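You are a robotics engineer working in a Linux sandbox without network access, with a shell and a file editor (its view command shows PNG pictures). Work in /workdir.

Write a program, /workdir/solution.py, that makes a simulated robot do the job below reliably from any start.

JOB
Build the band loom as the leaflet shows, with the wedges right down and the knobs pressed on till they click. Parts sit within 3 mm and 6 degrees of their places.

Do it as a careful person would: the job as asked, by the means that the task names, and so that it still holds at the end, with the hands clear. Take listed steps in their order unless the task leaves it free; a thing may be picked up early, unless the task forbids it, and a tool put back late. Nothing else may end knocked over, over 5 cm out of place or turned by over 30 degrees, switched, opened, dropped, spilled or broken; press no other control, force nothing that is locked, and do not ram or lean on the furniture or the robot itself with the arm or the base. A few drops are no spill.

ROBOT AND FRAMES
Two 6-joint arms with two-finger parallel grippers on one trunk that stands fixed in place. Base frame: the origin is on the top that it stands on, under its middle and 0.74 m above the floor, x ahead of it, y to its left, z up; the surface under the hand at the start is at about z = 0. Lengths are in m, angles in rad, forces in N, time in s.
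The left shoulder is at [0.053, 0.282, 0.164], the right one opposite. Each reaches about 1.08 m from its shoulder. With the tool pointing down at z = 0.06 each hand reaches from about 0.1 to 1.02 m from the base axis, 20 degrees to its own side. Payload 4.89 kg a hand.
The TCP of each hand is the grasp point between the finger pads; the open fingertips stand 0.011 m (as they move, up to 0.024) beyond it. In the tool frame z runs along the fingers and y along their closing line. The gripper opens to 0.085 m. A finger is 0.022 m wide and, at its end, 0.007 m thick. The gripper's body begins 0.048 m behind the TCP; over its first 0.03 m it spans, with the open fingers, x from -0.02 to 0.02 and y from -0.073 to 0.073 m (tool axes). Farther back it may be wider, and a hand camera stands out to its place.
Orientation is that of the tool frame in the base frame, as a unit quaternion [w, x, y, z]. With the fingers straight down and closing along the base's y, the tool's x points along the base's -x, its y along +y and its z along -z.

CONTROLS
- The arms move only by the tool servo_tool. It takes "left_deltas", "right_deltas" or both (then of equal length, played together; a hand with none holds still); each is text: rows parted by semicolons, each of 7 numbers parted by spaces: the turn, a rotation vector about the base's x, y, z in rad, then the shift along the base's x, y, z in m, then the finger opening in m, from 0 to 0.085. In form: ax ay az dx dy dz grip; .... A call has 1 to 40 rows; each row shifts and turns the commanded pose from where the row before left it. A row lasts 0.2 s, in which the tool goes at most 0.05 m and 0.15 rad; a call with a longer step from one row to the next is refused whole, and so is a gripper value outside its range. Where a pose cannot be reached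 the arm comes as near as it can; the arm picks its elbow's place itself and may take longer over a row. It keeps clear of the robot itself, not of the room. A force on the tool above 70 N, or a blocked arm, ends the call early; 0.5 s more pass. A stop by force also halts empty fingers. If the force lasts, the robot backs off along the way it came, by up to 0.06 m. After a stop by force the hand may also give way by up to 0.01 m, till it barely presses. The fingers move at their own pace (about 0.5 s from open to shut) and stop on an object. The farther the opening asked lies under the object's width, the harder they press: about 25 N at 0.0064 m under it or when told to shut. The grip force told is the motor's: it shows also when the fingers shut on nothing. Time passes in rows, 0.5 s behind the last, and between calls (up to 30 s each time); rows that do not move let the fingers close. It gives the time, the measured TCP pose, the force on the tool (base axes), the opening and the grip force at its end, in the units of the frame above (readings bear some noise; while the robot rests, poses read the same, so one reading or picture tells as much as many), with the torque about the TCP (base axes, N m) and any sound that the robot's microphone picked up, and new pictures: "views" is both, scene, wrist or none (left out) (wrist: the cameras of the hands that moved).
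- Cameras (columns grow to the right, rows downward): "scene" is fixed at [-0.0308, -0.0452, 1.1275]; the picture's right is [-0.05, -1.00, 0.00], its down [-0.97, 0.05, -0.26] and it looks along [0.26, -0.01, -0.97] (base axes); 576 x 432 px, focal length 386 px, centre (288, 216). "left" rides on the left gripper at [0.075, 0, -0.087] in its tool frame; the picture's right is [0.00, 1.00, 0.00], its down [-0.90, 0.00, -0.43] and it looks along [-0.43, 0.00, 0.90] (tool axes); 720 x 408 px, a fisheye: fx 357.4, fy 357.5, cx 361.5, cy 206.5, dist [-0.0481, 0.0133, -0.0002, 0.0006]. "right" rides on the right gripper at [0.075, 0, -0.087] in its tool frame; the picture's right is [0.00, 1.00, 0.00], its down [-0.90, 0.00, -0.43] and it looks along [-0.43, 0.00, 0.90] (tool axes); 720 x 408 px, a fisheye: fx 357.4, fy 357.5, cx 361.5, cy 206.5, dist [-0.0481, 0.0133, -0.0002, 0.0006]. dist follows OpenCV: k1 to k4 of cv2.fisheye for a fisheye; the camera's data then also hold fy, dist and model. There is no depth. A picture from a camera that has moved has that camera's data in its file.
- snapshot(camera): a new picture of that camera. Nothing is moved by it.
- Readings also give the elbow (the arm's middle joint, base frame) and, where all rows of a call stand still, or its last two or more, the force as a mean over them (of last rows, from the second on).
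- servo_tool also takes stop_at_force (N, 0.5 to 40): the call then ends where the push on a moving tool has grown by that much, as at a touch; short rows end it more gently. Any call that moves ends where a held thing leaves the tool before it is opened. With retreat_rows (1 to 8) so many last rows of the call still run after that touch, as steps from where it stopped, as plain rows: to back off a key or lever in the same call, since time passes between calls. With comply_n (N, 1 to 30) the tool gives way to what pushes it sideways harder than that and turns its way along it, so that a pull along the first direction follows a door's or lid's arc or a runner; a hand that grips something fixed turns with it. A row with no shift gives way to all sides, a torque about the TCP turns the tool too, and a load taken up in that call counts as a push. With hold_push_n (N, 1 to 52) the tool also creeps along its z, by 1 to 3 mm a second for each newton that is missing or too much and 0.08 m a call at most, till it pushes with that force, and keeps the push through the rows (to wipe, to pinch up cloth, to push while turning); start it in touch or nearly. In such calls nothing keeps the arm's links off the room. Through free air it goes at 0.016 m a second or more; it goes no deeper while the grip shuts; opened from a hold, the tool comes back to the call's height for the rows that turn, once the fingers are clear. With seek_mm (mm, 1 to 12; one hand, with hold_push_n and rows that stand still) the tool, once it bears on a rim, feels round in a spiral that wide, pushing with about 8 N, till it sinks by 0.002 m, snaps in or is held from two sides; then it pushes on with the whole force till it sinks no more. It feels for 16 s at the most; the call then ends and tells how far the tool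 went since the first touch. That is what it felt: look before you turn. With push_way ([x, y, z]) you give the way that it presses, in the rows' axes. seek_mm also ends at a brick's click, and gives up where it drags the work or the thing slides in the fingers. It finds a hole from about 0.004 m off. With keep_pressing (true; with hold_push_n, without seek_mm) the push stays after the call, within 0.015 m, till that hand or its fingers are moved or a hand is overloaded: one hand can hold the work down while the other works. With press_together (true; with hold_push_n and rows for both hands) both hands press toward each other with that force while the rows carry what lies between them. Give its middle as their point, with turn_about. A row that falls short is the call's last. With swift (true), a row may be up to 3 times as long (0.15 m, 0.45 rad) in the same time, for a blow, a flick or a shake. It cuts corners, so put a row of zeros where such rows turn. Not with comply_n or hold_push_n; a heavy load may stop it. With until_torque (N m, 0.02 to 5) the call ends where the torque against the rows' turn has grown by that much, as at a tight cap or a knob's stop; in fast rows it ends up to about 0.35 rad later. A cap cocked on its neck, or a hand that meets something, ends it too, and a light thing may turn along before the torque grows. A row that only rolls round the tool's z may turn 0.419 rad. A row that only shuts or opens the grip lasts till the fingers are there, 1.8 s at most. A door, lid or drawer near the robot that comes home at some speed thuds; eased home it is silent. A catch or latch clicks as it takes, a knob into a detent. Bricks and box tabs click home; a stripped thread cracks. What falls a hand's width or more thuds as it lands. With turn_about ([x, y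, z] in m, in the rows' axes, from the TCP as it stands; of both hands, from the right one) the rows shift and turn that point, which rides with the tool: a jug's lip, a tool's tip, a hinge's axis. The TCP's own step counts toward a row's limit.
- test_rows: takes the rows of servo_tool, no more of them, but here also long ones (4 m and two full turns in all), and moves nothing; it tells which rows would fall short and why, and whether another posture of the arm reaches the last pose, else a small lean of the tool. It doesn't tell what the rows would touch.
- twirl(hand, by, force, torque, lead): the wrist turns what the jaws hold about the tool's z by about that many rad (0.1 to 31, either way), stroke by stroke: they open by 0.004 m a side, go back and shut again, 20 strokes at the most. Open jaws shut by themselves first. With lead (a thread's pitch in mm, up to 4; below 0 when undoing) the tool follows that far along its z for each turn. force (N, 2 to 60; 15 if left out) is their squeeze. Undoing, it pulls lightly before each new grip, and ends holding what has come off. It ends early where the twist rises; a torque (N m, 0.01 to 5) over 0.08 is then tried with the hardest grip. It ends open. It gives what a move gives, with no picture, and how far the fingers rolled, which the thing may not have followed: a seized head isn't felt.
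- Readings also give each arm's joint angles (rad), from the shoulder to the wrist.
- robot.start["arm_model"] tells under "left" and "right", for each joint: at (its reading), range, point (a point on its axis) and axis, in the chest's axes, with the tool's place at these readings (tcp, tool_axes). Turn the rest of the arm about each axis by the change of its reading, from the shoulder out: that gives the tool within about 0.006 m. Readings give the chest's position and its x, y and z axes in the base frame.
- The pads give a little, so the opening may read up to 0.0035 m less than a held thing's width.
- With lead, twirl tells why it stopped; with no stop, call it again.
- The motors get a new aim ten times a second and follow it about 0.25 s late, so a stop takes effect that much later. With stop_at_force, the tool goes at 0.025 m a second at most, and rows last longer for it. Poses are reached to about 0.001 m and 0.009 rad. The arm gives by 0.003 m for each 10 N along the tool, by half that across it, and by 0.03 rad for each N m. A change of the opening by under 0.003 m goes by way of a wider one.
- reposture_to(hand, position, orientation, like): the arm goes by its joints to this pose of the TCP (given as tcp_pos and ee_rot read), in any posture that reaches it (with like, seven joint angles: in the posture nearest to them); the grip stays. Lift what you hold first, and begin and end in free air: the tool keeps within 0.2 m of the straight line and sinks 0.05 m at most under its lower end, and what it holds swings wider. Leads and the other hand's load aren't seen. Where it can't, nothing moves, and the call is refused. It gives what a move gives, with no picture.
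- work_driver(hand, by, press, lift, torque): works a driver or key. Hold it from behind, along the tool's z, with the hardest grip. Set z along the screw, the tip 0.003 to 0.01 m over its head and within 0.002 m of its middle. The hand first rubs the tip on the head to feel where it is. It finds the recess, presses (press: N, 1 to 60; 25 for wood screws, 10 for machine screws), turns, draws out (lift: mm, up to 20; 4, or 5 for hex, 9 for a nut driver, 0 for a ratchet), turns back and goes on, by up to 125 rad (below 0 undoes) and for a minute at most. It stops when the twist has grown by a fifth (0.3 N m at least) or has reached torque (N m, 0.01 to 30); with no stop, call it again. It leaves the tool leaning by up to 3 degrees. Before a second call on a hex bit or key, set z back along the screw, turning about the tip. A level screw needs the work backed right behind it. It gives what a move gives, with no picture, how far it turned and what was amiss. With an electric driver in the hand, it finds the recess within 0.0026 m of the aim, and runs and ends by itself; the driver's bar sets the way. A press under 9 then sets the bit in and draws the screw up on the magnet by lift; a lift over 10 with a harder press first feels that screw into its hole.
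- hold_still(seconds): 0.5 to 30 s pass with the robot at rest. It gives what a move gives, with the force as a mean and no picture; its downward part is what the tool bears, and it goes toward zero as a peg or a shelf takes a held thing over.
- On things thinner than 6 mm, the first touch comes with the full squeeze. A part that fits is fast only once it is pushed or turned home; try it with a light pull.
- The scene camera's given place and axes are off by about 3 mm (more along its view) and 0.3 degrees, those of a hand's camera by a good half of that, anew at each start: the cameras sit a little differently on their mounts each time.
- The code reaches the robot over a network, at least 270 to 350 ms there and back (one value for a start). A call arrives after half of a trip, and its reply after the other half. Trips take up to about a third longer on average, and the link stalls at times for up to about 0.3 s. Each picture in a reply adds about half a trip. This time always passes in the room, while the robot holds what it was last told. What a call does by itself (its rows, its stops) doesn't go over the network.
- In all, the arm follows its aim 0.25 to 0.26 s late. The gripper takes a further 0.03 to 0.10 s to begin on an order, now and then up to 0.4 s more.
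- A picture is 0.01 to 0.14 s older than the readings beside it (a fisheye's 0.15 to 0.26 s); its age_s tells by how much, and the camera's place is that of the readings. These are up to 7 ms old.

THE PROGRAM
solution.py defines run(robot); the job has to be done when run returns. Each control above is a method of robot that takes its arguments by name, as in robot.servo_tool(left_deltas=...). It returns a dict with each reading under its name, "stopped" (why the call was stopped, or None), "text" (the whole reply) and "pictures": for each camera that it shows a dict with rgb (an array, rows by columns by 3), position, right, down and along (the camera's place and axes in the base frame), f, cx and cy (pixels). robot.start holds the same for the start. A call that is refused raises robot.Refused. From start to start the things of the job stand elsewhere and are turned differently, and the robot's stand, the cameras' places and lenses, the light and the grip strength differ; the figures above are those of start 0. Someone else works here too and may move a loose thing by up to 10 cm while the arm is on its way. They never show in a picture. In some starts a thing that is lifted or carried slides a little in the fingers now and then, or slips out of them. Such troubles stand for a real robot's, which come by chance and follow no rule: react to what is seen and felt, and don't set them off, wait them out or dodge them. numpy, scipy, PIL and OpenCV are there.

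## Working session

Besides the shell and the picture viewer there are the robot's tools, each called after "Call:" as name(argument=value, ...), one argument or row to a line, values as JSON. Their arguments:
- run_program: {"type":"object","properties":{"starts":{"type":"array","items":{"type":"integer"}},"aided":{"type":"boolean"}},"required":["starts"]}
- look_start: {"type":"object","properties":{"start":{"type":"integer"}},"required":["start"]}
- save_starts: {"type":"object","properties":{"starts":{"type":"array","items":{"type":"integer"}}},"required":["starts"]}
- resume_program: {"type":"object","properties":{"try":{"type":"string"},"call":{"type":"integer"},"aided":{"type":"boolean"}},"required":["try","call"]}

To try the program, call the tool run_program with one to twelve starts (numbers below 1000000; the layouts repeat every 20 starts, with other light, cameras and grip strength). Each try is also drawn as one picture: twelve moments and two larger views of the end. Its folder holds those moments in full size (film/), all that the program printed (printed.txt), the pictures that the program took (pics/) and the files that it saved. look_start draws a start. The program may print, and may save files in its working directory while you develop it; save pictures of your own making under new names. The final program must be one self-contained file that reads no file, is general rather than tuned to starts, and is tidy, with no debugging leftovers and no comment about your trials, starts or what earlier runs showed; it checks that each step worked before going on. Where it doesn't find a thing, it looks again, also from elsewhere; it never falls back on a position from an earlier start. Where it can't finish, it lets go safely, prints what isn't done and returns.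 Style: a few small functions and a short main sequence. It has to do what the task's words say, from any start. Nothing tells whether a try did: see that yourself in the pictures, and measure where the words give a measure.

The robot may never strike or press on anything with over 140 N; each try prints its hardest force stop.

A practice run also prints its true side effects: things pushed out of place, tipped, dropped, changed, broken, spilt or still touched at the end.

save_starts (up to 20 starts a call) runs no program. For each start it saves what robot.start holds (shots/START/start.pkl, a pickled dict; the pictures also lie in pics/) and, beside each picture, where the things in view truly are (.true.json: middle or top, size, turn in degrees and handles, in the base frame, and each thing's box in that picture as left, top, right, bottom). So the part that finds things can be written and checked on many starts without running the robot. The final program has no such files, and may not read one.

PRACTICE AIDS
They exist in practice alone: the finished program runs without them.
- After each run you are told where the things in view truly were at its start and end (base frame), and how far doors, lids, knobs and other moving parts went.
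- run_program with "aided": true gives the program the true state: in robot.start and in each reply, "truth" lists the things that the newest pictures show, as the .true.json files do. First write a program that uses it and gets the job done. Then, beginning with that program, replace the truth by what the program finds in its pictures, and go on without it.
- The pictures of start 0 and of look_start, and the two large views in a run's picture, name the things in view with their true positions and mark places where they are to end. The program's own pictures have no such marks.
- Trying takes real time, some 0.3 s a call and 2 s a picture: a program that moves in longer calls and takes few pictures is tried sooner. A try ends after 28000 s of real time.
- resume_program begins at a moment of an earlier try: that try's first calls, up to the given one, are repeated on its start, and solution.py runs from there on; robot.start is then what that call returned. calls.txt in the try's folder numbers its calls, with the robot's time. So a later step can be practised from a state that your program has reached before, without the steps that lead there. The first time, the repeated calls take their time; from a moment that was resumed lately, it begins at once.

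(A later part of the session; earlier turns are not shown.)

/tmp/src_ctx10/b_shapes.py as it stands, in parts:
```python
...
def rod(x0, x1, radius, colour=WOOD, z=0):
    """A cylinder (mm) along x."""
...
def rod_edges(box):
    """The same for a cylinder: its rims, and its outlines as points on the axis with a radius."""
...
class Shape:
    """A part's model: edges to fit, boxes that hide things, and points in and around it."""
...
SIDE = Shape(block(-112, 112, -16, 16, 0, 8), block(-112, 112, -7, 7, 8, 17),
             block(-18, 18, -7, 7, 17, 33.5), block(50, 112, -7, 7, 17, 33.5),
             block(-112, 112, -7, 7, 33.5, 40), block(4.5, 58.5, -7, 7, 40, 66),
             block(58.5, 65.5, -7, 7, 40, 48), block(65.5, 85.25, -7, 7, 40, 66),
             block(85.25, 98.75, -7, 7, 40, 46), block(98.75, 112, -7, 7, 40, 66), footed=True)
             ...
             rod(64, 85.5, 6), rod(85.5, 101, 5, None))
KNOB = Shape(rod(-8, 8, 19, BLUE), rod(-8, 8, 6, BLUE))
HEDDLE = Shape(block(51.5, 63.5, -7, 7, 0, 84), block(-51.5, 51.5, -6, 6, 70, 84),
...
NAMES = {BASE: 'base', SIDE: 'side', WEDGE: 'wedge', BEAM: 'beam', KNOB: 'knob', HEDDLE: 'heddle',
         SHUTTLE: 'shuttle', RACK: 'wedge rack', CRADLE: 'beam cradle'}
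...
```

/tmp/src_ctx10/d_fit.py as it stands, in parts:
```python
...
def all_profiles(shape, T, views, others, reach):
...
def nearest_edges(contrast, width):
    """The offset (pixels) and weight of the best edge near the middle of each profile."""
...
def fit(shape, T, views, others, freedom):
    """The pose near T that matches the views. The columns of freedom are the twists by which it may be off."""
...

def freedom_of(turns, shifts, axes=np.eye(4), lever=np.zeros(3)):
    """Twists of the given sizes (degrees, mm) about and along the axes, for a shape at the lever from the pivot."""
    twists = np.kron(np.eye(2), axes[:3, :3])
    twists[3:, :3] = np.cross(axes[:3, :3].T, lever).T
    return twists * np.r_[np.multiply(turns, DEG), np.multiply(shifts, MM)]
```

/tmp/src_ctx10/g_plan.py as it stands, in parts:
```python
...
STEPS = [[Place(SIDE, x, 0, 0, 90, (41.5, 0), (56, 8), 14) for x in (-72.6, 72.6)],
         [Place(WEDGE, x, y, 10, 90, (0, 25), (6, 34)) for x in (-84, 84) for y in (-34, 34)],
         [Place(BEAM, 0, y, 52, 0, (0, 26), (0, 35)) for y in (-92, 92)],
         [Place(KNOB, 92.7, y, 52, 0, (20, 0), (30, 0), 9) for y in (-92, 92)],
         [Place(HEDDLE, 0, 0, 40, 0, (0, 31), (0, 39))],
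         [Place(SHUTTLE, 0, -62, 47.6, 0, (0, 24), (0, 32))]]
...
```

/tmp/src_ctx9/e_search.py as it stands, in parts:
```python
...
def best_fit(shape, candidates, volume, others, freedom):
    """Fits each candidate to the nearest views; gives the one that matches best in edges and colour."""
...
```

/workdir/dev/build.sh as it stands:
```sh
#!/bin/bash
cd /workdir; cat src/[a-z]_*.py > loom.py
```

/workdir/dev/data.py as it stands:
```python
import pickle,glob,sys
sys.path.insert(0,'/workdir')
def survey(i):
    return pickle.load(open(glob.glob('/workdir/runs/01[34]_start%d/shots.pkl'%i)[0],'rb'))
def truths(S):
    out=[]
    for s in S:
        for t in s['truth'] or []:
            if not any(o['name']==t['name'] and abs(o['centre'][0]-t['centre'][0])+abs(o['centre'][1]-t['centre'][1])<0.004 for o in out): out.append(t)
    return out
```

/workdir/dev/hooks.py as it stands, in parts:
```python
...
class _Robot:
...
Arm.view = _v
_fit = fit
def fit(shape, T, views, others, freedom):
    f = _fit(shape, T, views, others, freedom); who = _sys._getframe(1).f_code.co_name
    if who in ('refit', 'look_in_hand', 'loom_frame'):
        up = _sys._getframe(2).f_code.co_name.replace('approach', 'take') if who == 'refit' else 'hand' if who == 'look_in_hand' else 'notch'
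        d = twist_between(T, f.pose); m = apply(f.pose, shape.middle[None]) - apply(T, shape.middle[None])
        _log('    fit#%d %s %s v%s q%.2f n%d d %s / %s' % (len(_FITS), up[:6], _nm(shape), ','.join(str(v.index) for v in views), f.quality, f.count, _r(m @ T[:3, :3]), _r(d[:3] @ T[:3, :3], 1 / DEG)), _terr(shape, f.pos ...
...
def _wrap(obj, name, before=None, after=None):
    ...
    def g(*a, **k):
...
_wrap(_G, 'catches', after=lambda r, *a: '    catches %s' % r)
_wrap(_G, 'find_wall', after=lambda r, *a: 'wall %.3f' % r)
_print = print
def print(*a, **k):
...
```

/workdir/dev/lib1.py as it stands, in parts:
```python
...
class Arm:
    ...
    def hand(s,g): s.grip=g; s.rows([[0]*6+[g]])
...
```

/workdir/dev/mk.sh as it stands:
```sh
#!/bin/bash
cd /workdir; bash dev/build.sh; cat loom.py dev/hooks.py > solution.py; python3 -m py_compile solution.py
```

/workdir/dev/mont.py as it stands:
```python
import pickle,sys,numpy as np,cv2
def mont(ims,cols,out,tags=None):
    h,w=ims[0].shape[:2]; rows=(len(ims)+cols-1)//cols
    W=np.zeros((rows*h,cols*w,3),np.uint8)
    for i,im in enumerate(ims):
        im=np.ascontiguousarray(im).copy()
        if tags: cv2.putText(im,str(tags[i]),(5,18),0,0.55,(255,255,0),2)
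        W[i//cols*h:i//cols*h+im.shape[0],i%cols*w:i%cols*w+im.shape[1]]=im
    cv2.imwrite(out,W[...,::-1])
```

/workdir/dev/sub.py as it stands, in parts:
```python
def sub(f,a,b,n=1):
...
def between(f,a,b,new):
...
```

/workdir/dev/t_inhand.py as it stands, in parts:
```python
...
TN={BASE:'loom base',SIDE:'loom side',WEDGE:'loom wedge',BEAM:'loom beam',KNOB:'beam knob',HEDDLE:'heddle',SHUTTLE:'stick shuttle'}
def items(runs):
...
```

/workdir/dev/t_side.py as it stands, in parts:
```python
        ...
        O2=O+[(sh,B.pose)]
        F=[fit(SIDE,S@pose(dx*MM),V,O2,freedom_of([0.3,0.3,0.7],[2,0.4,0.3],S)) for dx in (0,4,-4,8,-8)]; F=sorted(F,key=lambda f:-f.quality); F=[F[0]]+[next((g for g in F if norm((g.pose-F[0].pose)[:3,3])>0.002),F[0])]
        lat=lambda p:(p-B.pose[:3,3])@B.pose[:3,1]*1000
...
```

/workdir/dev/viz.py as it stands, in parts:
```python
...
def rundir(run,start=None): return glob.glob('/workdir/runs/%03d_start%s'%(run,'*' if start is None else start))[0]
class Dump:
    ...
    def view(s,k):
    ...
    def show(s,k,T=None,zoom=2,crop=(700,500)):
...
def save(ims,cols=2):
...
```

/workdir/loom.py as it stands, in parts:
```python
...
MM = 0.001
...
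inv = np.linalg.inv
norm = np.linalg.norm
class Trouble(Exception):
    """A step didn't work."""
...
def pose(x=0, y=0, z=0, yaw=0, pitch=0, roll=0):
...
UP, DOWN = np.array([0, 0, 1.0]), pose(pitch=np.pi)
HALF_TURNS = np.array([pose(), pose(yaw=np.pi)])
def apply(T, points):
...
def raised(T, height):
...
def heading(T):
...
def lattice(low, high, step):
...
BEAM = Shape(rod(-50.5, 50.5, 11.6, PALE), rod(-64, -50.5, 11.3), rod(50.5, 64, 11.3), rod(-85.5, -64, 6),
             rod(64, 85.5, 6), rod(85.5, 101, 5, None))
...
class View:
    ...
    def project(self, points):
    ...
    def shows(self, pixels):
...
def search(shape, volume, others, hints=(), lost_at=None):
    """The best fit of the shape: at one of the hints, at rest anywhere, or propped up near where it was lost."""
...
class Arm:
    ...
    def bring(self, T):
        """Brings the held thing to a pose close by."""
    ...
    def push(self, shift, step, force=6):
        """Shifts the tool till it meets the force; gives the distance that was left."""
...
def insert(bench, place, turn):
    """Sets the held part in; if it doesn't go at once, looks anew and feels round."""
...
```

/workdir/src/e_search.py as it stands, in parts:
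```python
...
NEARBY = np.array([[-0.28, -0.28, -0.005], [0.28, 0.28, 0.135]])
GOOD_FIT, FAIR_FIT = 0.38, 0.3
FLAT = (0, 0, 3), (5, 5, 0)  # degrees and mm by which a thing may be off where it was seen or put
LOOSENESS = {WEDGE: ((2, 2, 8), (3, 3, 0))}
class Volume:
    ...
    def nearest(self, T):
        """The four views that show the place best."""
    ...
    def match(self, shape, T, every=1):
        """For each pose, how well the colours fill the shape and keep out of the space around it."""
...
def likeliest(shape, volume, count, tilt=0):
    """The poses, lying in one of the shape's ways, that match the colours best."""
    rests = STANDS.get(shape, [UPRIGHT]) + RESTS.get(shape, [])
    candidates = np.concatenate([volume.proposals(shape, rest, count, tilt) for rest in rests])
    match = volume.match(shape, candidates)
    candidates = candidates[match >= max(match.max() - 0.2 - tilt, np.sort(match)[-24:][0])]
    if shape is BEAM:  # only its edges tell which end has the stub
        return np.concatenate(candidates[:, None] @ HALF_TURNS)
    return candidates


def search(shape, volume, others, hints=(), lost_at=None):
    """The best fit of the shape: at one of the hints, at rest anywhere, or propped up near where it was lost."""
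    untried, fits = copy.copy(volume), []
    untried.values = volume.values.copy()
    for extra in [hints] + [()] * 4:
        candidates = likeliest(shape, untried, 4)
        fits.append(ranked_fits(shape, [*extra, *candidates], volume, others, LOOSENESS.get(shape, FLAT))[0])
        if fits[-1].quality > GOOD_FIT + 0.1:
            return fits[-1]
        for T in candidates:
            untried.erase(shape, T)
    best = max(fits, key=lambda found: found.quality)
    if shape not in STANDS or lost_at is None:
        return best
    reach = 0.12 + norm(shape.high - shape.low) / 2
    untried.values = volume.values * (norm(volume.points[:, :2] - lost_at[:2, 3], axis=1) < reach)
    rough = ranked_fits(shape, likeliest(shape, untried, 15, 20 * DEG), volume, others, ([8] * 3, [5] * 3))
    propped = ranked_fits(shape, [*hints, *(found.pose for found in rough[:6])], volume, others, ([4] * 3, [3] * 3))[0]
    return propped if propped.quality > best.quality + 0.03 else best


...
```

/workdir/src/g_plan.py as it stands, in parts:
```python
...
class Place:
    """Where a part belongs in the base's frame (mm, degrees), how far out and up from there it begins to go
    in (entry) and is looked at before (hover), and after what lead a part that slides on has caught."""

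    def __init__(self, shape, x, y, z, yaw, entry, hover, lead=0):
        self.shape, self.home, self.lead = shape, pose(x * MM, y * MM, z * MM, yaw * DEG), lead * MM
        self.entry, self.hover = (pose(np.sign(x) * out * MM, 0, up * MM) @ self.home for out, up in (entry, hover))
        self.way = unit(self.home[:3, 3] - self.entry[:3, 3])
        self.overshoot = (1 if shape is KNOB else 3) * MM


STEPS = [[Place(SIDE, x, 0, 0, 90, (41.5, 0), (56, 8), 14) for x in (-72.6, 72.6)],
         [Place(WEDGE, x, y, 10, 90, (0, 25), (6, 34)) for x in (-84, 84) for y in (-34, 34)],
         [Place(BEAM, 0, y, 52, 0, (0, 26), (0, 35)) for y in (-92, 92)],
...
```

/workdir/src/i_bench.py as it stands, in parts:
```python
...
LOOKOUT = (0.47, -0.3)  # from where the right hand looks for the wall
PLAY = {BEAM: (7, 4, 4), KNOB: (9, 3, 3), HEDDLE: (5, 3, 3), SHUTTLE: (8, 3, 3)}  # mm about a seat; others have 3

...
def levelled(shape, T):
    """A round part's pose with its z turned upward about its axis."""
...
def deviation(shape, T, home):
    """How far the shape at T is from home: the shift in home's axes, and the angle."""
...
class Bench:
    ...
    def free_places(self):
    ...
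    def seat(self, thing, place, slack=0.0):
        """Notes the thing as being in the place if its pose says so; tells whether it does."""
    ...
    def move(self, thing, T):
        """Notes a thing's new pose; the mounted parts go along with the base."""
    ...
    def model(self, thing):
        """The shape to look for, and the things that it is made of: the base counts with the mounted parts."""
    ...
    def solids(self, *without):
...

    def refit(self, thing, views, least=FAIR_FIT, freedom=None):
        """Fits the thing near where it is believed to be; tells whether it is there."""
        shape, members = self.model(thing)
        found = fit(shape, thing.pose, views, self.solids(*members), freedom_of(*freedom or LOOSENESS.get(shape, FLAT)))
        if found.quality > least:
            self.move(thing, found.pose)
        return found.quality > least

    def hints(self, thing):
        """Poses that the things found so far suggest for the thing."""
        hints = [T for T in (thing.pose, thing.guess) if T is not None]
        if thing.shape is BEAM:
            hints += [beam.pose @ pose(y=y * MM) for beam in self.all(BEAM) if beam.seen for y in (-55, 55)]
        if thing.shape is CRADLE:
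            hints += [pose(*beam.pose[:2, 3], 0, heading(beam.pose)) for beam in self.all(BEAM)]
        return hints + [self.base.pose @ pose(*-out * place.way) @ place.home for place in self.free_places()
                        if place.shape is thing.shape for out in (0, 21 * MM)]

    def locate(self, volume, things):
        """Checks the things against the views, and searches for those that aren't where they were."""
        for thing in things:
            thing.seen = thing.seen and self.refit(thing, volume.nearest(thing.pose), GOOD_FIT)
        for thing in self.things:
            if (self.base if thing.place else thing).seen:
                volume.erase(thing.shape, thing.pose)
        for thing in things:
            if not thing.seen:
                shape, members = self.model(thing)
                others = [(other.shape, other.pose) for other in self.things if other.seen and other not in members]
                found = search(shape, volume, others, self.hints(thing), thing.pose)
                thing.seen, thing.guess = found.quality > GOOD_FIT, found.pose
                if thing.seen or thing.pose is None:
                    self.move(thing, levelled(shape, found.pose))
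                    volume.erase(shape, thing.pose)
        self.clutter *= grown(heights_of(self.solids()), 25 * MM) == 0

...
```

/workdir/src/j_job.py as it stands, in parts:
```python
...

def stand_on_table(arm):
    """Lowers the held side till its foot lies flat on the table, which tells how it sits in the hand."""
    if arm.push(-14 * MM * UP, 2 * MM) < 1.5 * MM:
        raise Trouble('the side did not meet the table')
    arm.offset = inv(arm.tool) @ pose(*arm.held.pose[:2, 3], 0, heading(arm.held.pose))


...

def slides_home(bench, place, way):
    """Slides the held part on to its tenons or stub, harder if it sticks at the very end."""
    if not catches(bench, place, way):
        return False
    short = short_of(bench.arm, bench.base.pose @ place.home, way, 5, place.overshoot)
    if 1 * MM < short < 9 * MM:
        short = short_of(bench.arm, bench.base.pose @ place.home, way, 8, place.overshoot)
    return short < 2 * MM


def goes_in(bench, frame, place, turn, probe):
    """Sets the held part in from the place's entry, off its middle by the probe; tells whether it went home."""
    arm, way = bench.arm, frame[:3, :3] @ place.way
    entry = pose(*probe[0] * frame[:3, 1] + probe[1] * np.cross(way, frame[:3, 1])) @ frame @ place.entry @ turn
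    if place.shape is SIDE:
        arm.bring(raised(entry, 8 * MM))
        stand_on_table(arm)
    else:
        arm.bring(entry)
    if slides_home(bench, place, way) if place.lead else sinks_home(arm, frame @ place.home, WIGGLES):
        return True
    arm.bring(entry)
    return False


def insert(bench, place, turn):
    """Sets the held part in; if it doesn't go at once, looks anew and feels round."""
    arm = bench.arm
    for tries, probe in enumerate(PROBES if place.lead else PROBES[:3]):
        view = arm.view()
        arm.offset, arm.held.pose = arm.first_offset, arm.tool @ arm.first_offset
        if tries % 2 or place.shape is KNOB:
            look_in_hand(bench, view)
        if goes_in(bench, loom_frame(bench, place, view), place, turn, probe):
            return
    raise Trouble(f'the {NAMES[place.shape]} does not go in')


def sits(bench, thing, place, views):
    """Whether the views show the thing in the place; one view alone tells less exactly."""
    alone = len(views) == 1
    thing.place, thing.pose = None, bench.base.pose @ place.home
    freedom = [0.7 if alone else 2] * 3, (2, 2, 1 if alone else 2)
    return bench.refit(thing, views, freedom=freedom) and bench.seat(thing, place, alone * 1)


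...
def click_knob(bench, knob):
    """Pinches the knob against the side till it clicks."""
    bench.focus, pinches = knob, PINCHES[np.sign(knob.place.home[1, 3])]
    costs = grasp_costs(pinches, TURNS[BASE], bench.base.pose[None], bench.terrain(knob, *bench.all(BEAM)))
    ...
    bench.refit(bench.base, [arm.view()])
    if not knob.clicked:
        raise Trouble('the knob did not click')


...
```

```bash
cd /workdir; python - <<'E'
import re,glob,numpy as np
from collections import defaultdict
G=defaultdict(list); Bd=defaultdict(list)
for f in glob.glob('runs/02[89]_*/log.txt')+glob.glob('runs/030_*/log.txt'):
    for l in open(f):
        m=re.search(r'fit#\d+ (\S+) (\w+) (\w+ )?v(\S+) q(\S+) n(\d+) .* err (\S+) (\S+) (\S+)',l)
        if not m or m.group(3): continue
        e=np.array([float(m.group(k)) for k in (7,8,9)]); key=(m.group(2),m.group(1) if m.group(2)!='loom' else '',len(m.group(4).split(','))>1)
        if m.group(1) in('notch','hand'): continue
        (G if np.linalg.norm(e)<4.6 else Bd)[key].append(float(m.group(5)))
for k in sorted(G): print(k,len(G[k]),np.sort(G[k])[:6],np.percentile(G[k],[10,50]).round(2),'| bad',sorted(Bd[k])[::-1][:8])
E
```

```text
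('beam', 'locate', True) 16 [0.48 0.5  0.51 0.52 0.53 0.54] [0.5  0.54] | bad []
('beam', 'sits', False) 46 [0.49 0.5  0.5  0.51 0.51 0.51] [0.51 0.58] | bad [0.7]
('beam', 'sits', True) 76 [0.44 0.44 0.44 0.44 0.45 0.45] [0.46 0.52] | bad []
('beam', 'take', False) 53 [0.4  0.41 0.44 0.44 0.44 0.45] [0.45 0.5 ] | bad [0.65, 0.09, 0.08, 0.08, 0.07]
('heddle', 'locate', True) 41 [0.44 0.47 0.48 0.49 0.49 0.5 ] [0.49 0.53] | bad []
('heddle', 'sits', False) 18 [0.48 0.5  0.51 0.57 0.57 0.59] [0.51 0.63] | bad []
('heddle', 'sits', True) 38 [0.41 0.42 0.42 0.42 0.47 0.47] [0.45 0.52] | bad []
('heddle', 'take', False) 31 [0.46 0.46 0.49 0.49 0.52 0.54] [0.49 0.63] | bad [0.25, 0.25, 0.24, 0.21, 0.21, 0.18, 0.17, 0.16]
('knob', 'locate', True) 33 [0.35 0.38 0.47 0.49 0.49 0.49] [0.49 0.58] | bad []
('knob', 'sits', False) 42 [0.43 0.43 0.44 0.45 0.45 0.46] [0.45 0.53] | bad [0.31, 0.19, 0.1]
('knob', 'sits', True) 78 [0.49 0.5  0.51 0.51 0.52 0.52] [0.53 0.62] | bad []
('knob', 'take', False) 116 [0.16 0.18 0.18 0.19 0.19 0.21] [0.43 0.55] | bad [0.17, 0.03, 0.02, 0.02, 0.02]
('loom', '', False) 788 [0.32 0.32 0.33 0.33 0.34 0.35] [0.44 0.56] | bad [0.41, 0.39, 0.38, 0.34, 0.33, 0.32, 0.32, 0.31]
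('loom', '', True) 158 [0.38 0.39 0.41 0.42 0.42 0.42] [0.46 0.55] | bad [0.24, 0.24, 0.16]
('shuttle', 'locate', True) 33 [0.51 0.52 0.53 0.53 0.53 0.54] [0.53 0.63] | bad []
('shuttle', 'sits', False) 18 [0.53 0.54 0.55 0.55 0.56 0.59] [0.55 0.61] | bad [0.42]
('shuttle', 'sits', True) 37 [0.48 0.49 0.49 0.5  0.5  0.5 ] [0.5  0.55] | bad [0.44, 0.42]
('shuttle', 'take', False) 37 [0.47 0.47 0.5  0.51 0.51 0.52] [0.51 0.64] | bad []
('side', 'locate', True) 3 [0.55 0.63 0.64] [0.57 0.63] | bad []
('side', 'sits', False) 49 [0.35 0.54 0.54 0.54 0.57 0.57] [0.57 0.66] | bad []
('side', 'sits', True) 76 [0.52 0.53 0.54 0.54 0.55 0.55] [0.57 0.65] | bad []
('side', 'take', False) 70 [0.44 0.48 0.5  0.54 0.54 0.54] [0.57 0.65] | bad [0.1, 0.08]
('wedge', 'locate', True) 126 [0.46 0.47 0.48 0.48 0.48 0.49] [0.55 0.65] | bad [0.47]
('wedge', 'sits', False) 96 [0.32 0.37 0.38 0.42 0.42 0.42] [0.45 0.57] | bad [0.27]
('wedge', 'sits', True) 152 [0.47 0.47 0.47 0.49 0.5  0.5 ] [0.54 0.63] | bad []
('wedge', 'take', False) 122 [0.4  0.41 0.42 0.43 0.44 0.45] [0.5  0.63] | bad [0.36]
```

```bash
cd /workdir; grep -E "take knob v[0-9]+ q0.(1|2)" runs/02[89]_*/log.txt runs/030_*/log.txt | cut -c6-130 | sed 's/log.txt://; s/  */ /g' | head -12; grep -E "sits shuttle .* q0.4[0-4]" runs/02[89]_*/log.txt runs/030_*/log.txt | cut -c6-130| sed 's/log.txt://; s/  */ /g'; grep -E "sits beam" runs/02[89]_*/log.txt runs/030_*/log.txt | awk '{n=NF; if ($(n-2)^2+$(n-1)^2+$n^2>14) print}' | cut -c6-140| sed 's/log.txt://; s/  */ /g'
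```

```text
028_start103/[423] fit#93 take knob v134 q0.17 n115 d -0.0 -2.2 -2.3 / 0.1 -0.0 0.0 err 3 -1 -4
028_start103/[460] fit#98 take knob v149 q0.18 n116 d -0.0 -1.9 -1.9 / 0.1 -0.0 0.0 err 2 -1 -4
028_start103/[497] fit#103 take knob v164 q0.19 n115 d -0.0 -2.0 -1.7 / 0.1 -0.0 0.0 err 2 -0 -4
028_start103/[534] fit#108 take knob v179 q0.16 n116 d -0.0 -2.1 -2.0 / -0.1 0.0 -0.0 err 2 -1 -4
028_start103/[571] fit#113 take knob v194 q0.18 n116 d -0.0 -1.9 -1.8 / 0.0 -0.0 0.0 err 2 -0 -4
028_start103/[582] fit#115 take knob v198 q0.19 n115 d -0.0 -1.7 0.3 / 0.2 -0.0 -0.0 err 2 0 -4
028_start103/[619] fit#120 take knob v213 q0.21 n115 d 0.0 2.3 0.4 / -0.0 0.0 0.0 err -2 0 -4
028_start112/[357] fit#95 sits shuttle v89 q0.42 n142 d -0.1 0.9 0.5 / -0.1 -0.3 0.7 err 1 1 -10
028_start112/[363] fit#99 sits shuttle v90,91,92 q0.42 n325 d -1.3 2.6 1.0 / -1.7 0.4 2.4 err 0 3 -9
028_start112/[387] fit#114 sits shuttle v95,96,97 q0.44 n360 d -1.1 -0.1 3.7 / -0.4 -2.1 -0.0 err 0 -1 -6
030_start140/[341] fit#122 sits beam v89,90,91 q0.49 n340 d -0.2 -2.5 -2.6 / -0.1 0.3 -0.7 err -3 1 -3
030_start145/[158] fit#45 sits beam v46 q0.70 n152 d -0.2 -1.1 -0.6 / -0.0 0.2 -0.1 err 17 -1 -1
```

```bash
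cd /workdir; sed -n '/^\[34[0-9]\]/,$p' runs/028_start112/log.txt | grep -v "sits \(wedge\|side\|beam\|knob\|heddle\)\|seat \(wedge\|side\|beam\|knob\|heddle\)\|bring\|notch" | cut -c1-120 | head -40; cat > /tmp/v2.py <<'E'
import sys; sys.path.insert(0,'/workdir/dev')
from viz import *
D=Dump(rundir(28,112)); save(D.show(95,crop=(640,420))+D.show(99,crop=(640,420)),2)
print([t for t in D.V[90]['truth'] if 'shut' in t['name']])
E
rm -f a.png; python /tmp/v2.py
```

```text
[340]       ! stopped in row 7 (right hand): the force on the tool changed []
[340]     push 19 left 12.2 f -1.1 0.1 0.9
[341]     wiggle 2.2 -> z 56.8 f 0.6 0.0 3.2
[342]       ! stopped in row 4 (right hand): the force on the tool changed []
[342]     push 12 left 11.6 f -1.0 -0.4 0.1
[343]     wiggle -2.2 -> z 55.8 f -2.6 0.0 4.5
[344]       ! stopped in row 4 (right hand): the force on the tool changed []
[344]     push 11 left 10.7 f -0.6 -0.6 -0.2
[346]     fit#90 hand shuttle v88 q0.42 n65 d -0.3 0.4 -0.3 / 0.1 -0.8 -0.5 err 1 0 -2
[346]     fit#91 loom_f loom v88 q0.42 n348 d 0.8 0.1 0.0 / 0.0 0.0 -1.1 err 0 2 0
[348]       ! stopped in row 11 (right hand): the force on the tool change []
[348]     push 27 left 10.4 f -0.3 0.5 0.8
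[349]     wiggle 0.0 -> z 55.0 f -0.4 2.2 3.1
[350]       ! stopped in row 4 (right hand): the force on the tool changed []
[350]     push 10 left 10.1 f -1.0 0.0 0.2
[351]     wiggle 2.2 -> z 54.5 f 0.8 0.0 3.6
[352]       ! stopped in row 4 (right hand): the force on the tool changed []
[352]     push 10 left 9.1 f -0.3 -0.3 -1.3
[353]     wiggle -2.2 -> z 53.7 f -2.2 0.4 3.8
[354]       ! stopped in row 5 (right hand): the force on the tool changed []
[354]     push 9 left 7.8 f 0.1 -0.5 -0.2
[355]     grip 22 -> 22.1
[357]     fit#94 mount loom v89 q0.43 n562 d 0.3 0.4 -0.0 / 0.0 0.0 -0.6 err -1 2 0
[357]     fit#95 sits shuttle v89 q0.42 n142 d -0.1 0.9 0.5 / -0.1 -0.3 0.7 err 1 1 -10
[357]   seat shuttle True -0.1 0.9 0.5 / 0.8
[357] INSPECT
[363]     fit#96 inspec loom v90,91,92 q0.45 n2011 d 0.5 -0.4 0.0 / 0.0 0.0 -0.2 err -0 2 0
[363]     fit#99 sits shuttle v90,91,92 q0.42 n325 d -1.3 2.6 1.0 / -1.7 0.4 2.4 err 0 3 -9
[363]   seat shuttle True -1.3 2.6 1.0 / 3.0
[363] CENTRE knob -2.3
[363] PICK knob left at 384 136 52 lean 0 cost 3.0 t=1146 cpu=240
[366]     fit#109 take knob v93 q0.48 n74 d -2.2 -0.8 0.0 / 0.0 0.0 -0.7 err 0 1 -0
[368]     push 40 left 0.2 f 0.1 -0.5 -0.2
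[369]     grip 0 -> 39.6
[371]     grip 49 -> 49.6
[372] CENTRE knob 2.3
[372] PICK knob right at 361 -46 52 lean 0 cost 3.0 t=1174 cpu=240
[375]     fit#110 take knob v94 q0.56 n90 d 1.7 0.4 0.0 / 0.0 0.0 -0.8 err -0 1 -0
[377]     push 40 left 0.6 f 0.7 0.9 -0.8
[378]     grip 0 -> 39.1
[{'name': 'stick shuttle', 'centre': [0.272, -0.005, 0.071], 'size': [0.17, 0.011, 0.027], 'yaw': 174.0, 'tilt': 7, 'foot_top_z': [0.047, 0.095]}]
```

View /workdir/a.png

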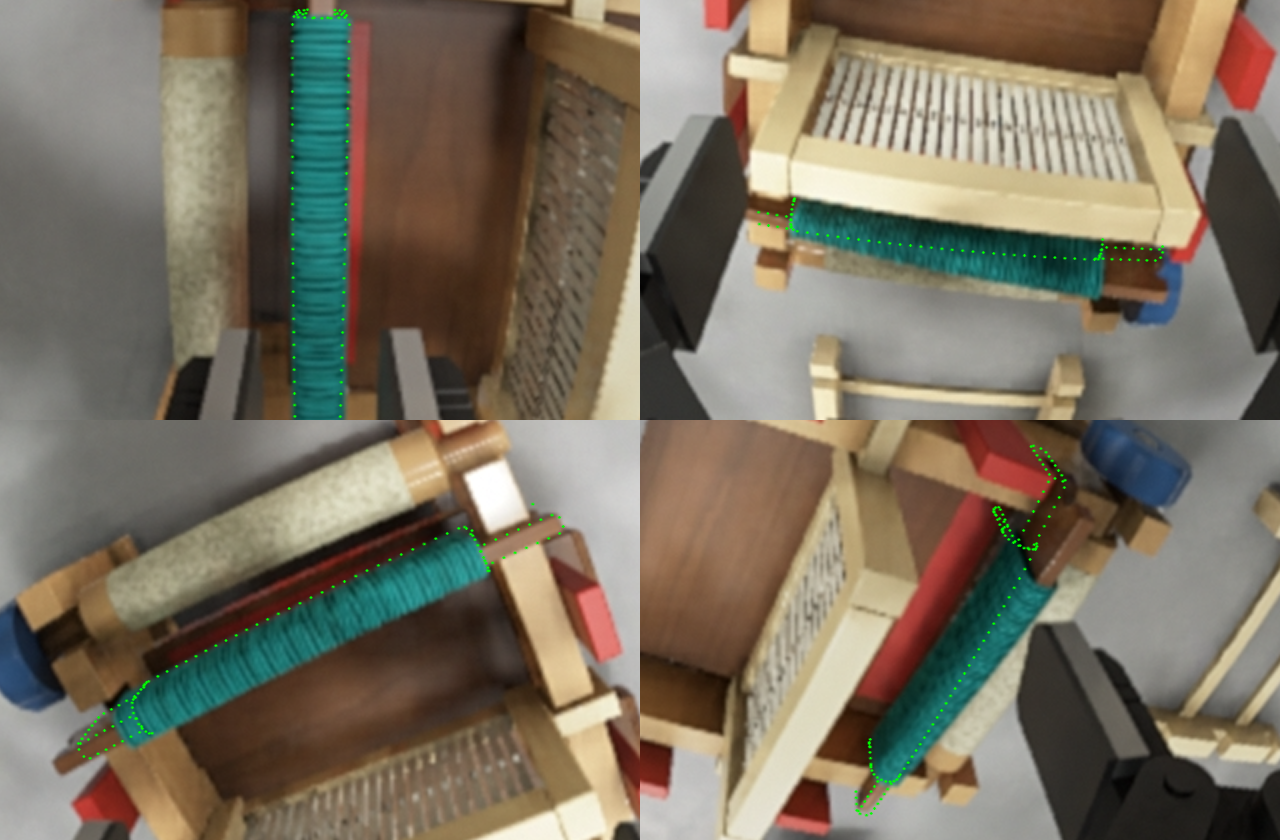

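```bash
cd /workdir; cat > /tmp/e2.py <<'E'
import sys; sys.path.insert(0,'/workdir/dev')
from sub import *
J='src/j_job.py'; S='src/e_search.py'; B='src/i_bench.py'; F='src/d_fit.py'; G='src/g_plan.py'; H='src/b_shapes.py'
sub(F,'def freedom_of(','''def best_fit(shape, starts, views, others, freedom, enough=1.0):
    """The fit from the first start, unless it falls short of enough and one from another start is clearly better."""
    first = fit(shape, starts[0], views, others, freedom)
    rivals = [fit(shape, T, views, others, freedom) for T in starts[1:] if first.quality < enough]
    return max([first, *rivals], key=lambda found: found.quality + 0.03 * (found is first))


def lies_reversed(T, views, others):
    """Whether the views show the stub of the beam at T at its other end."""
    here, there = ((nearest_edges(all_profiles(STUB, end, views, others, 3)[1], 1.5)[1] - 0.3).sum()
                   for end in T @ HALF_TURNS)
    return there > here


def freedom_of(''')
sub(H,"KNOB = Shape(","STUB = Shape(rod(87, 101, 5), edges=[[row for row in rod_edges(rod(87, 101, 5)[0][0]) if row[9]]])\nKNOB = Shape(")
sub(G,"""        self.overshoot = (1 if shape is KNOB else 3) * MM
""","""        self.overshoot = (1 if shape is KNOB else 3) * MM
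        depth = norm(self.home - self.entry) - 5 * MM
        self.stages = np.array([pose(*-share * depth * self.way) @ self.home @ pose(pitch=tilt * depth / 0.145)
                                for share, tilt in ((0, 0), (0.5, 0), (1, 0), (0.5, 1), (0.5, -1))])
""")
E
python /tmp/e2.py; bash dev/build.sh; cat > dev/t_sits.py <<'E'
from viz import *
from t_inhand import TN
from collections import defaultdict
A=defaultdict(list); ALL=sum(STEPS,[])
for a in sys.argv[1:]:
    d=rundir(*map(int,a.split(':'))); D=Dump(d); base=None
    for k,f in enumerate(D.F):
        if f['shape']=='loom': base=f['result'][0]
        if f['who']!='sits': continue
        sh,T,V,O,fr=D.fit(k); pl=min(ALL,key=lambda p:norm(base@p.home-T)+(p.shape is not sh))
        F=[fit(sh,P,V,O,fr) for P in base@pl.stages]
        dev=[norm(deviation(sh,g.pose,T)[0][1:]) for g in F]
        riv=max([g.quality for g,x in zip(F[1:],dev[1:]) if x>0.003],default=0)
        A[NAMES[sh],len(V)>1].append(F[0].quality-riv)
        if F[0].quality-riv<0.04: print(a,k,NAMES[sh],len(V),[round(g.quality,2) for g in F],np.round(np.array(dev)*1000))
for k in sorted(A): print(k,len(A[k]),np.sort(A[k])[:4].round(2),np.median(A[k]).round(2))
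E
(OMP_NUM_THREADS=1 timeout 570 python dev/t_sits.py 28:112 29:128 30:140 30:156 30:141 > o1.txt 2>&1 & OMP_NUM_THREADS=1 timeout 570 python dev/t_sits.py 30:142 30:146 30:147 30:149 30:151 > o2.txt 2>&1; wait); cat o1.txt o2.txt
```

```text
28:112 95 shuttle 1 [np.float64(0.42), np.float64(0.42), np.float64(0.43), np.float64(0.38), np.float64(0.61)] [ 1.  9. 19.  9.  9.]
28:112 99 shuttle 3 [np.float64(0.41), np.float64(0.5), np.float64(0.45), np.float64(0.28), np.float64(0.52)] [ 3. 11. 15.  9. 11.]
28:112 114 shuttle 3 [np.float64(0.43), np.float64(0.59), np.float64(0.34), np.float64(0.35), np.float64(0.61)] [ 4. 10. 16. 10. 10.]
28:112 133 beam 3 [np.float64(0.44), np.float64(0.38), np.float64(0.21), np.float64(0.42), np.float64(0.33)] [ 1.  6. 19.  7.  7.]
29:128 26 wedge 1 [np.float64(0.24), np.float64(0.27), np.float64(0.3), np.float64(0.29), np.float64(0.13)] [ 3. 10. 20. 10. 10.]
29:128 95 shuttle 1 [np.float64(0.58), np.float64(0.48), np.float64(0.39), np.float64(0.51), np.float64(0.57)] [ 0.  9. 18.  9.  9.]
29:128 108 beam 3 [np.float64(0.52), np.float64(0.52), np.float64(0.27), np.float64(0.52), np.float64(0.24)] [ 0.  4. 24.  7.  9.]
30:140 94 shuttle 1 [np.float64(0.7), np.float64(0.7), np.float64(0.42), np.float64(0.5), np.float64(0.59)] [ 0.  9. 19.  9.  9.]
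30:140 98 shuttle 3 [np.float64(0.5), np.float64(0.51), np.float64(0.36), np.float64(0.41), np.float64(0.38)] [ 1.  4. 22.  9. 10.]
30:140 122 beam 3 [np.float64(0.49), np.float64(0.34), np.float64(0.35), np.float64(0.36), np.float64(0.46)] [ 4. 11. 20.  6.  7.]
30:156 95 shuttle 1 [np.float64(0.58), np.float64(0.59), np.float64(0.31), np.float64(0.57), np.float64(0.31)] [ 0.  9. 19.  9.  9.]
30:141 64 knob 1 [np.float64(0.11), np.float64(0.11), np.float64(0.09), np.float64(0.08), np.float64(0.07)] [3. 4. 1. 4. 5.]
30:141 72 heddle 1 [np.float64(0.5), np.float64(0.56), np.float64(0.39), np.float64(0.23), np.float64(0.33)] [ 0. 13. 26. 12. 12.]
('beam', False) 10 [0.07 0.07 0.08 0.08] 0.17
('beam', True) 24 [-0.01  0.02  0.03  0.06] 0.11
('heddle', False) 5 [-0.05  0.15  0.22  0.23] 0.22
('heddle', True) 12 [0.11 0.13 0.13 0.15] 0.16
('knob', False) 10 [0.   0.44 0.45 0.46] 0.49
('knob', True) 26 [0.54 0.55 0.56 0.56] 0.62
('shuttle', False) 6 [-0.19 -0.    0.    0.01] 0.01
('shuttle', True) 13 [-0.18 -0.11 -0.01  0.08] 0.14
('side', False) 10 [0.37 0.38 0.38 0.39] 0.43
('side', True) 24 [0.3  0.31 0.32 0.34] 0.45
('wedge', False) 21 [-0.06  0.06  0.06  0.08] 0.19
('wedge', True) 48 [0.08 0.08 0.12 0.13] 0.24
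30:146 81 shuttle 1 [np.float64(0.6), np.float64(0.54), np.float64(0.31), np.float64(0.6), np.float64(0.6)] [ 0.  9. 19.  9.  9.]
30:146 99 shuttle 3 [np.float64(0.54), np.float64(0.56), np.float64(0.47), np.float64(0.51), np.float64(0.45)] [ 0.  6. 19.  8.  8.]
30:147 40 wedge 1 [np.float64(0.45), np.float64(0.43), np.float64(0.34), np.float64(0.25), np.float64(0.37)] [ 0. 10. 20. 10. 10.]
30:147 90 shuttle 1 [np.float64(0.54), np.float64(0.51), np.float64(0.37), np.float64(0.54), np.float64(0.52)] [ 1.  9. 19.  9.  9.]
30:147 119 beam 3 [np.float64(0.46), np.float64(0.29), np.float64(0.26), np.float64(0.44), np.float64(0.37)] [ 0.  8. 20.  7.  6.]
30:151 91 beam 3 [np.float64(0.48), np.float64(0.53), np.float64(0.26), np.float64(0.28), np.float64(0.49)] [ 0.  5. 23. 10.  7.]
('beam', False) 10 [0.13 0.13 0.16 0.18] 0.2
('beam', True) 20 [-0.04  0.03  0.09  0.09] 0.15
('heddle', False) 5 [0.09 0.17 0.2  0.23] 0.2
('heddle', True) 10 [0.14 0.14 0.17 0.17] 0.19
('knob', False) 11 [0.2  0.44 0.52 0.53] 0.54
('knob', True) 20 [0.43 0.5  0.5  0.52] 0.65
('shuttle', False) 5 [-0.01 -0.    0.05  0.1 ] 0.05
('shuttle', True) 10 [-0.02  0.05  0.12  0.14] 0.14
('side', False) 10 [0.37 0.41 0.42 0.42] 0.44
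('side', True) 20 [0.32 0.37 0.37 0.38] 0.43
('wedge', False) 20 [0.01 0.07 0.09 0.11] 0.16
('wedge', True) 40 [0.11 0.13 0.13 0.15] 0.26
```

```bash
cd /workdir; sed -i 's/found.quality + 0.03 \* (found is first)/found.quality + 0.07 * (found is first)/' src/d_fit.py; bash dev/build.sh; cat > dev/t_stub.py <<'E'
from viz import *
from collections import defaultdict
A=defaultdict(list)
def ev(T,V,O): return [(nearest_edges(all_profiles(STUB,e,V,O,3)[1],1.5)[1]) for e in T@HALF_TURNS]
for d in sorted(sum([glob.glob('/workdir/runs/%03d_*'%int(r)) for r in sys.argv[1:]],[])):
    if not os.path.exists(d+'/dump.pkl'): continue
    D=Dump(d); n0=D.F[0]['views'][0] if D.F[0]['who']!='locate' else min(f['views'][0] for f in D.F if f['who']=='take'); S=None; done=[]
    for k,f in enumerate(D.F):
        if f['shape']!='beam' or f['result'][1]<0.3: continue
        sh,T,V,O,fr=D.fit(k); T=f['result'][0]
        tr=[np.array(t['centre']) for v in V for t in v.truth or [] if t['name']=='loom beam']
        if not tr: continue
        e=[min(norm(apply(P,sh.middle[None])[0]-p) for p in tr) for P in T@HALF_TURNS]
        if min(e)>0.006: continue
        T=T@HALF_TURNS[np.argmin(e)]; O=O+[(BEAM,T)]*0
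        sets=[((f['who'],len(V)>1),V)]
        if f['who']=='take' and len(done)<2 and abs(T[2,3]-0.02)<0.002:
            S=S or [D.view(i) for i in range(1,min(n0,18))]; done.append(1)
            pts=T[:3,3]+lattice([-0.03,-0.03,0],[0.03,0.03,0],0.03)
            sets.append((('survey',True),sorted(S,key=lambda v:norm(v.camera[:3,3]-T[:3,3])-0.3*v.shows(v.project(pts)).mean())[:4]))
        for key,W in sets:
            a,b=ev(T,W,O); A[key].append([len(a),a.mean() if len(a) else np.nan,len(b),b.mean() if len(b) else np.nan,(a-0.3).sum()-(b-0.3).sum()])
np.set_printoptions(suppress=True,linewidth=150)
for k,a in A.items():
    a=np.array(a); print(k,len(a),'stub',np.nanpercentile(a[:,1],[0,5,50]).round(2),'bare',np.nanpercentile(a[:,3],[50,95,100]).round(2),'n',np.percentile(a[:,0],[0,10,50]),np.percentile(a[:,2],[0,10,50]),'margin',np.sort(a[:,4])[:6].round(1),np.median(a[:,4]).round(1))
E
OMP_NUM_THREADS=1 timeout 570 python dev/t_stub.py 27 28 29 30 2>&1 | grep -v Warn
```

```text
Traceback (most recent call last):
  File "/workdir/dev/t_stub.py", line 7, in <module>
    D=Dump(d); n0=D.F[0]['views'][0] if D.F[0]['who']!='locate' else min(f['views'][0] for f in D.F if f['who']=='take'); S=None; done=[]
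                                        ~~~^^^
IndexError: list index out of range
```

```bash
cd /workdir; sed -i "s/D=Dump(d); n0=.*S=None; done=\[\]/D=Dump(d); n0=min([f['views'][0] for f in D.F if f['who']=='take'],default=0); S=None; done=[]/" dev/t_stub.py; OMP_NUM_THREADS=1 timeout 570 python dev/t_stub.py 27 28 29 30 2>&1 | grep -v Warn
```

```text
  return _nanquantile_unchecked(
('take', False) 64 stub [0.68 0.8  0.91] bare [0.25 0.64 0.69] n [0. 2. 6.] [0. 0. 2.] margin [-0.3  0.   0.8  0.8  0.9  0.9] 3.2
('survey', True) 58 stub [0.64 0.71 0.84] bare [0.2  0.36 0.43] n [ 5. 12. 18.] [ 0.   8.7 18. ] margin [3.8 3.8 3.9 4.2 4.4 5.2] 10.4
('sits', False) 57 stub [0.7  0.8  0.94] bare [0.32 0.97 0.97] n [0. 2. 6.] [0. 0. 2.] margin [0.8 0.9 1.  1.2 1.3 1.3] 3.1
('sits', True) 94 stub [nan nan nan] bare [0.12 0.31 0.59] n [0. 0. 0.] [0. 3. 9.] margin [-1.7 -1.1 -0.7 -0.1 -0.1 -0. ] 1.3
('locate', True) 22 stub [0.6  0.6  0.88] bare [0.17 0.31 0.31] n [ 2.  6. 12.] [ 3.   3.  13.5] margin [1.9 2.9 3.5 3.8 4.1 4.5] 7.4
```

```bash
cd /workdir; cat > /tmp/e3.py <<'E'
import sys; sys.path.insert(0,'/workdir/dev')
from sub import *
J='src/j_job.py'; S='src/e_search.py'; B='src/i_bench.py'; F='src/d_fit.py'; G='src/g_plan.py'; H='src/b_shapes.py'
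between(F,'def lies_reversed(','def freedom_of(','''def reversal(T, views, others):
    """By how much the views show a stub at the bare end of the beam at T rather than at its other end."""
    stub, bare = (nearest_edges(all_profiles(STUB, end, views, others, 3)[1], 1.5)[1] - 0.55 for end in T @ HALF_TURNS)
    return bare.sum() - stub.sum()


''')
sub(S,"GOOD_FIT, FAIR_FIT = 0.38, 0.3","SURE_FIT, GOOD_FIT, FAIR_FIT = 0.48, 0.38, 0.3")
sub(S,"> GOOD_FIT + 0.1:","> SURE_FIT:")
sub(S,'''    candidates = candidates[match >= max(match.max() - 0.2 - tilt, np.sort(match)[-24:][0])]
    if shape is BEAM:  # only its edges tell which end has the stub
        return np.concatenate(candidates[:, None] @ HALF_TURNS)
    return candidates
''','''    return candidates[match >= max(match.max() - 0.2 - tilt, np.sort(match)[-24:][0])]
''')
sub(G,'''    in (entry) and is looked at before (hover), and after what lead a part that slides on has caught."""''',
 '''    in (entry) and is looked at before (hover), and after what lead a part that slides on has caught.
    The stages are its home and the poses in which it may get stuck on its way there."""''')
sub(G,"(41.5, 0), (56, 8), 14)","(41.5, 1), (56, 8), 14)")
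between(B,"    def refit(","    def hints(",'''    def refit(self, thing, views, least=FAIR_FIT, freedom=None, starts=None):
        """Fits the thing near where it is believed to be, or from the starts; tells whether it is there."""
        shape, members = self.model(thing)
        others, freedom = self.solids(*members), freedom_of(*freedom or LOOSENESS.get(shape, FLAT))
        if thing is self.base:
            found = best_fit(shape, thing.pose @ JOLTS, views, others, freedom, SURE_FIT)
        else:
            found = best_fit(shape, [thing.pose] if starts is None else starts, views, others, freedom)
        there = found.quality > least and not (shape is BEAM and reversal(found.pose, views, others) > 1.5)
        if there:
            self.move(thing, found.pose)
        return there

''')
sub(B,"""        return hints + [self.base.pose @ pose(*-out * place.way) @ place.home for place in self.free_places()
                        if place.shape is thing.shape for out in (0, 21 * MM)]""",
"""        places = [place for place in self.free_places() if place.shape is thing.shape]
        return hints + [self.base.pose @ T for place in places for T in place.stages]""")
sub(B,"PLAY = {","JOLTS = np.array([pose(x * MM, y * MM) for x in (0, 12, -12) for y in (0, 12, -12)])  # that the light base may get\nPLAY = {")
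sub(B,"""                if thing.seen or thing.pose is None:
                    self.move(thing, levelled(shape, found.pose))
""","""                if thing.seen or thing.pose is None:
                    flip = shape is BEAM and reversal(found.pose, volume.nearest(found.pose), others) > 0
                    self.move(thing, levelled(shape, found.pose @ HALF_TURNS[int(flip)]))
""")
between(J,'def stand_on_table(','def slides_home(','''def stand_on_table(bench):
    """Lowers the held side till its foot lies flat on the table, and sees how it sits in the hand. Gives the view."""
    arm, side = bench.arm, bench.arm.held
    if arm.push(-14 * MM * UP, 2 * MM) < 1.5 * MM:
        raise Trouble('the side did not meet the table')
    view, T = arm.view(), pose(*side.pose[:2, 3], 0, heading(side.pose))
    starts, freedom = [T @ pose(x * MM) for x in (0, 4, -4, 8, -8)], freedom_of([0, 0, 0.3], [2, 0.4, 0], T)
    found = best_fit(SIDE, starts, [view], bench.solids(side), freedom, SURE_FIT)
    side.pose = found.pose if found.quality > FAIR_FIT else T
    arm.offset = arm.first_offset = inv(arm.tool) @ side.pose
    return view


def catches(bench, place, way):
    """Starts the held part on its tenons or stub. A miss meets no force, for the loom is light, but shifts it."""
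    before = bench.base.pose @ place.home
    bench.arm.push(way * place.lead, 2 * MM)
    seen = bench.refit(bench.base, [bench.arm.view()])
    return seen and (bench.base.pose @ place.home - before)[:3, 3] @ way < place.lead / 3.5


''')
sub(J,'''    if place.shape is SIDE:
        arm.bring(raised(entry, 8 * MM))
        stand_on_table(arm)
    else:
        arm.bring(entry)
''','''    arm.bring(entry)
''')
sub(J,'''        view = arm.view()
        arm.offset, arm.held.pose = arm.first_offset, arm.tool @ arm.first_offset
        if tries % 2 or place.shape is KNOB:
''','''        view = stand_on_table(bench) if place.shape is SIDE else arm.view()
        arm.offset, arm.held.pose = arm.first_offset, arm.tool @ arm.first_offset
        if place.shape is KNOB or tries % 2 and not place.lead:
''')
sub(J,'''    """Whether the views show the thing in the place; one view alone tells less exactly."""''','''    """Whether the views show the thing in the place, not stuck on its way; one view alone tells less exactly."""''')
sub(J,'''    return bench.refit(thing, views, freedom=freedom) and bench.seat(thing, place, alone * 1)''',
'''    seen = bench.refit(thing, views, freedom=freedom, starts=bench.base.pose @ place.stages)
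    return seen and bench.seat(thing, place, alone * 1)''')
sub(J,'''    if not knob.clicked:
        raise Trouble('the knob did not click')''','''    if not knob.clicked:
        knob.place = None
        raise Trouble('the knob did not click')''')
# hooks: log best_fit instead of fit
K='dev/hooks.py'
sub(K,'''_fit = fit
def fit(shape, T, views, others, freedom):
    f = _fit(shape, T, views, others, freedom); who = _sys._getframe(1).f_code.co_name
    if who in ('refit', 'look_in_hand', 'loom_frame'):
        up = _sys._getframe(2).f_code.co_name.replace('approach', 'take') if who == 'refit' else 'hand' if who == 'look_in_hand' else 'notch'
''','''_fit = fit; _bf = best_fit
def fit(shape, T, views, others, freedom): return _note(_fit(shape, T, views, others, freedom), shape, T, views, others, freedom)
def best_fit(shape, starts, views, others, freedom, enough=1.0): return _note(_bf(shape, starts, views, others, freedom, enough), shape, starts[0], views, others, freedom)
def _note(f, shape, T, views, others, freedom):
    who = _sys._getframe(2).f_code.co_name
    if who in ('refit', 'look_in_hand', 'loom_frame', 'stand_on_table'):
        up = _sys._getframe(3).f_code.co_name.replace('approach', 'take') if who == 'refit' else 'notch' if who == 'loom_frame' else 'hand'
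''')
sub(K,"_wrap(_G, 'find_wall'","_wrap(_G, 'reversal', after=lambda r, *a: '    reversal %.1f' % r)\n_wrap(_G, 'find_wall'")
E
python /tmp/e3.py; bash dev/mk.sh; sed -i 's/freedom_of(\[0.3,0.3,0.7\],\[2,0.4,0.3\],S)/freedom_of([0,0,0.3],[2,0.4,0],S)/' dev/t_side.py; (OMP_NUM_THREADS=1 timeout 570 python dev/t_side.py 29 30 > o1.txt 2>&1 & OMP_NUM_THREADS=1 timeout 570 python dev/t_survey.py 30:145 30:140 30:147 > o2.txt 2>&1; wait); cat o1.txt o2.txt; grep -n "HALF_TURNS =" src/*.py
```

```text
start137 11 7.9 0.7 0.7 -0.9 -6.2 -1.2 0.0 -6.7 66.1 34.7
start137 14 8.1 0.7 0.7 0.8 -8.2 0.7 0.0 -8.0 59.1 28.6
start142 17 8.6 2.0 0.6 -0.2 4.7 -4.2 0.0 5.0 63.2 39.1
start142 20 8.5 1.9 0.6 -0.3 3.1 -5.4 0.0 2.3 55.7 32.8
start142 22 7.3 1.7 0.6 0.6 5.5 -2.2 0.0 5.2 46.2 26.8
start142 25 9.7 2.2 0.6 -1.8 2.7 -8.9 0.0 2.1 50.9 32.7
start142 27 8.5 1.4 0.6 -0.8 4.9 -4.1 0.0 4.1 43.1 26.8
start142 30 0.2 1.7 0.6 0.7 4.0 -4.9 0.0 4.1 48.5 34.5
61 51 believed-true 1.15 measured-true 0.03 0.5 true sd 0.82 meas sd 0.75
30:145 base q0.54 q0.54 kno 0.56 kno 0.57 shu 0.59 sid 0.60 sid 0.55 bea 0.60 bea 0.56 bea 0.68 69s
30:140 base q0.50 q0.50 kno 0.62 kno 0.58 shu 0.67 sid 0.67 sid 0.68 bea 0.57 bea 0.49 bea 0.79 61s
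30:147 base q0.62 q0.62 kno 0.59 kno 0.55 shu 0.62 sid 0.66 sid 0.64 bea 0.59 bea 0.57 bea 0.74 60s
src/a_geometry.py:50:HALF_TURNS = np.array([pose(), pose(yaw=np.pi)])
```

```bash
cd /workdir; sed -n 10,30p dev/t_survey.py | cut -c1-220; grep -l "did not click" runs/0[23]*/log.txt; grep -h -A3 "CLICK" runs/02[6-9]_*/log.txt runs/030_*/log.txt | grep -E "grip 0|snap" | awk '{ if ($2=="grip") printf "%s ", $5; else printf "S" }' | tr ' ' '\n' | sort | uniq -c | sort -k2 | tr '\n' ' '; cat > /tmp/v2.py <<'E'
import sys; sys.path.insert(0,'/workdir/dev')
from viz import *
D=Dump(rundir(30,141)); D2=Dump(rundir(30,145)); save(D.show(64,D.F[64]['T'],crop=(640,420))+D2.show(59,crop=(640,420)),2)
E
rm -f a.png; python /tmp/v2.py
```

```text
    b=Bench.__new__(Bench); b.things=[Thing(s) for s in INVENTORY]; b.base=b.focus=b.things[0]; b.fixed,b.clutter=np.zeros((2,*CELLS),np.float32)
    b.wall=find_wall([v for v in high if v.hand=='right']); t=time.time()
    f=search(BASE,Volume(high,voxel=8*MM),[]); out='%d:%d base q%.2f'%(run,start,f.quality)
    views={h:[v for v in V if v.hand==h] for h in HANDS}
    f=f if f.quality>GOOD_FIT else search(BASE,Volume(V,voxel=8*MM),[]); out+=' q%.2f'%f.quality
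    b.base.pose,C=calibrate(f.pose,views); b.base.seen=True
    for v in V: v.camera=v.camera@C[v.hand]
    vol=Volume(V); b.find_rack(vol); Q={}; s0=loom.search
    def s1(shape,*a):
        r=s0(shape,*a); Q.setdefault(shape,[]).append(r.quality); return r
    loom.search=s1; b.locate(vol,b.things); loom.search=s0; b.map_ground(V)
    for th in b.things:
        c=apply(th.pose,th.shape.middle[None])[0]; L=[t_['centre'] for v in V for t_ in v.truth or [] if t_['name']==TN[th.shape]]
        e=min(norm(c-p) for p in L)*1000 if L else -1
        q=Q[th.shape].pop(0) if Q.get(th.shape) else None
        if q is not None or e>4: out+=' %s %s%s'%(NAMES[th.shape][:3],'' if q is None else '%.2f'%q,' ERR%d'%e if e>4 else '')
    if not quiet: print(out,'%.0fs'%(time.time()-t),flush=True)
    return b,V
if __name__=='__main__':
    for a in sys.argv[1:]:
        try: replay(*map(int,a.split(':')))
runs/030_start145/log.txt
      1 13.7       3 13.8       2 13.9       1 14.1       1 29.9       1 30.1       1 S29.3       1 S29.5       3 S29.7       6 S29.8      12 S29.9      14 S30.0      12 S30.1       7 S30.2       3 S30.3 
```

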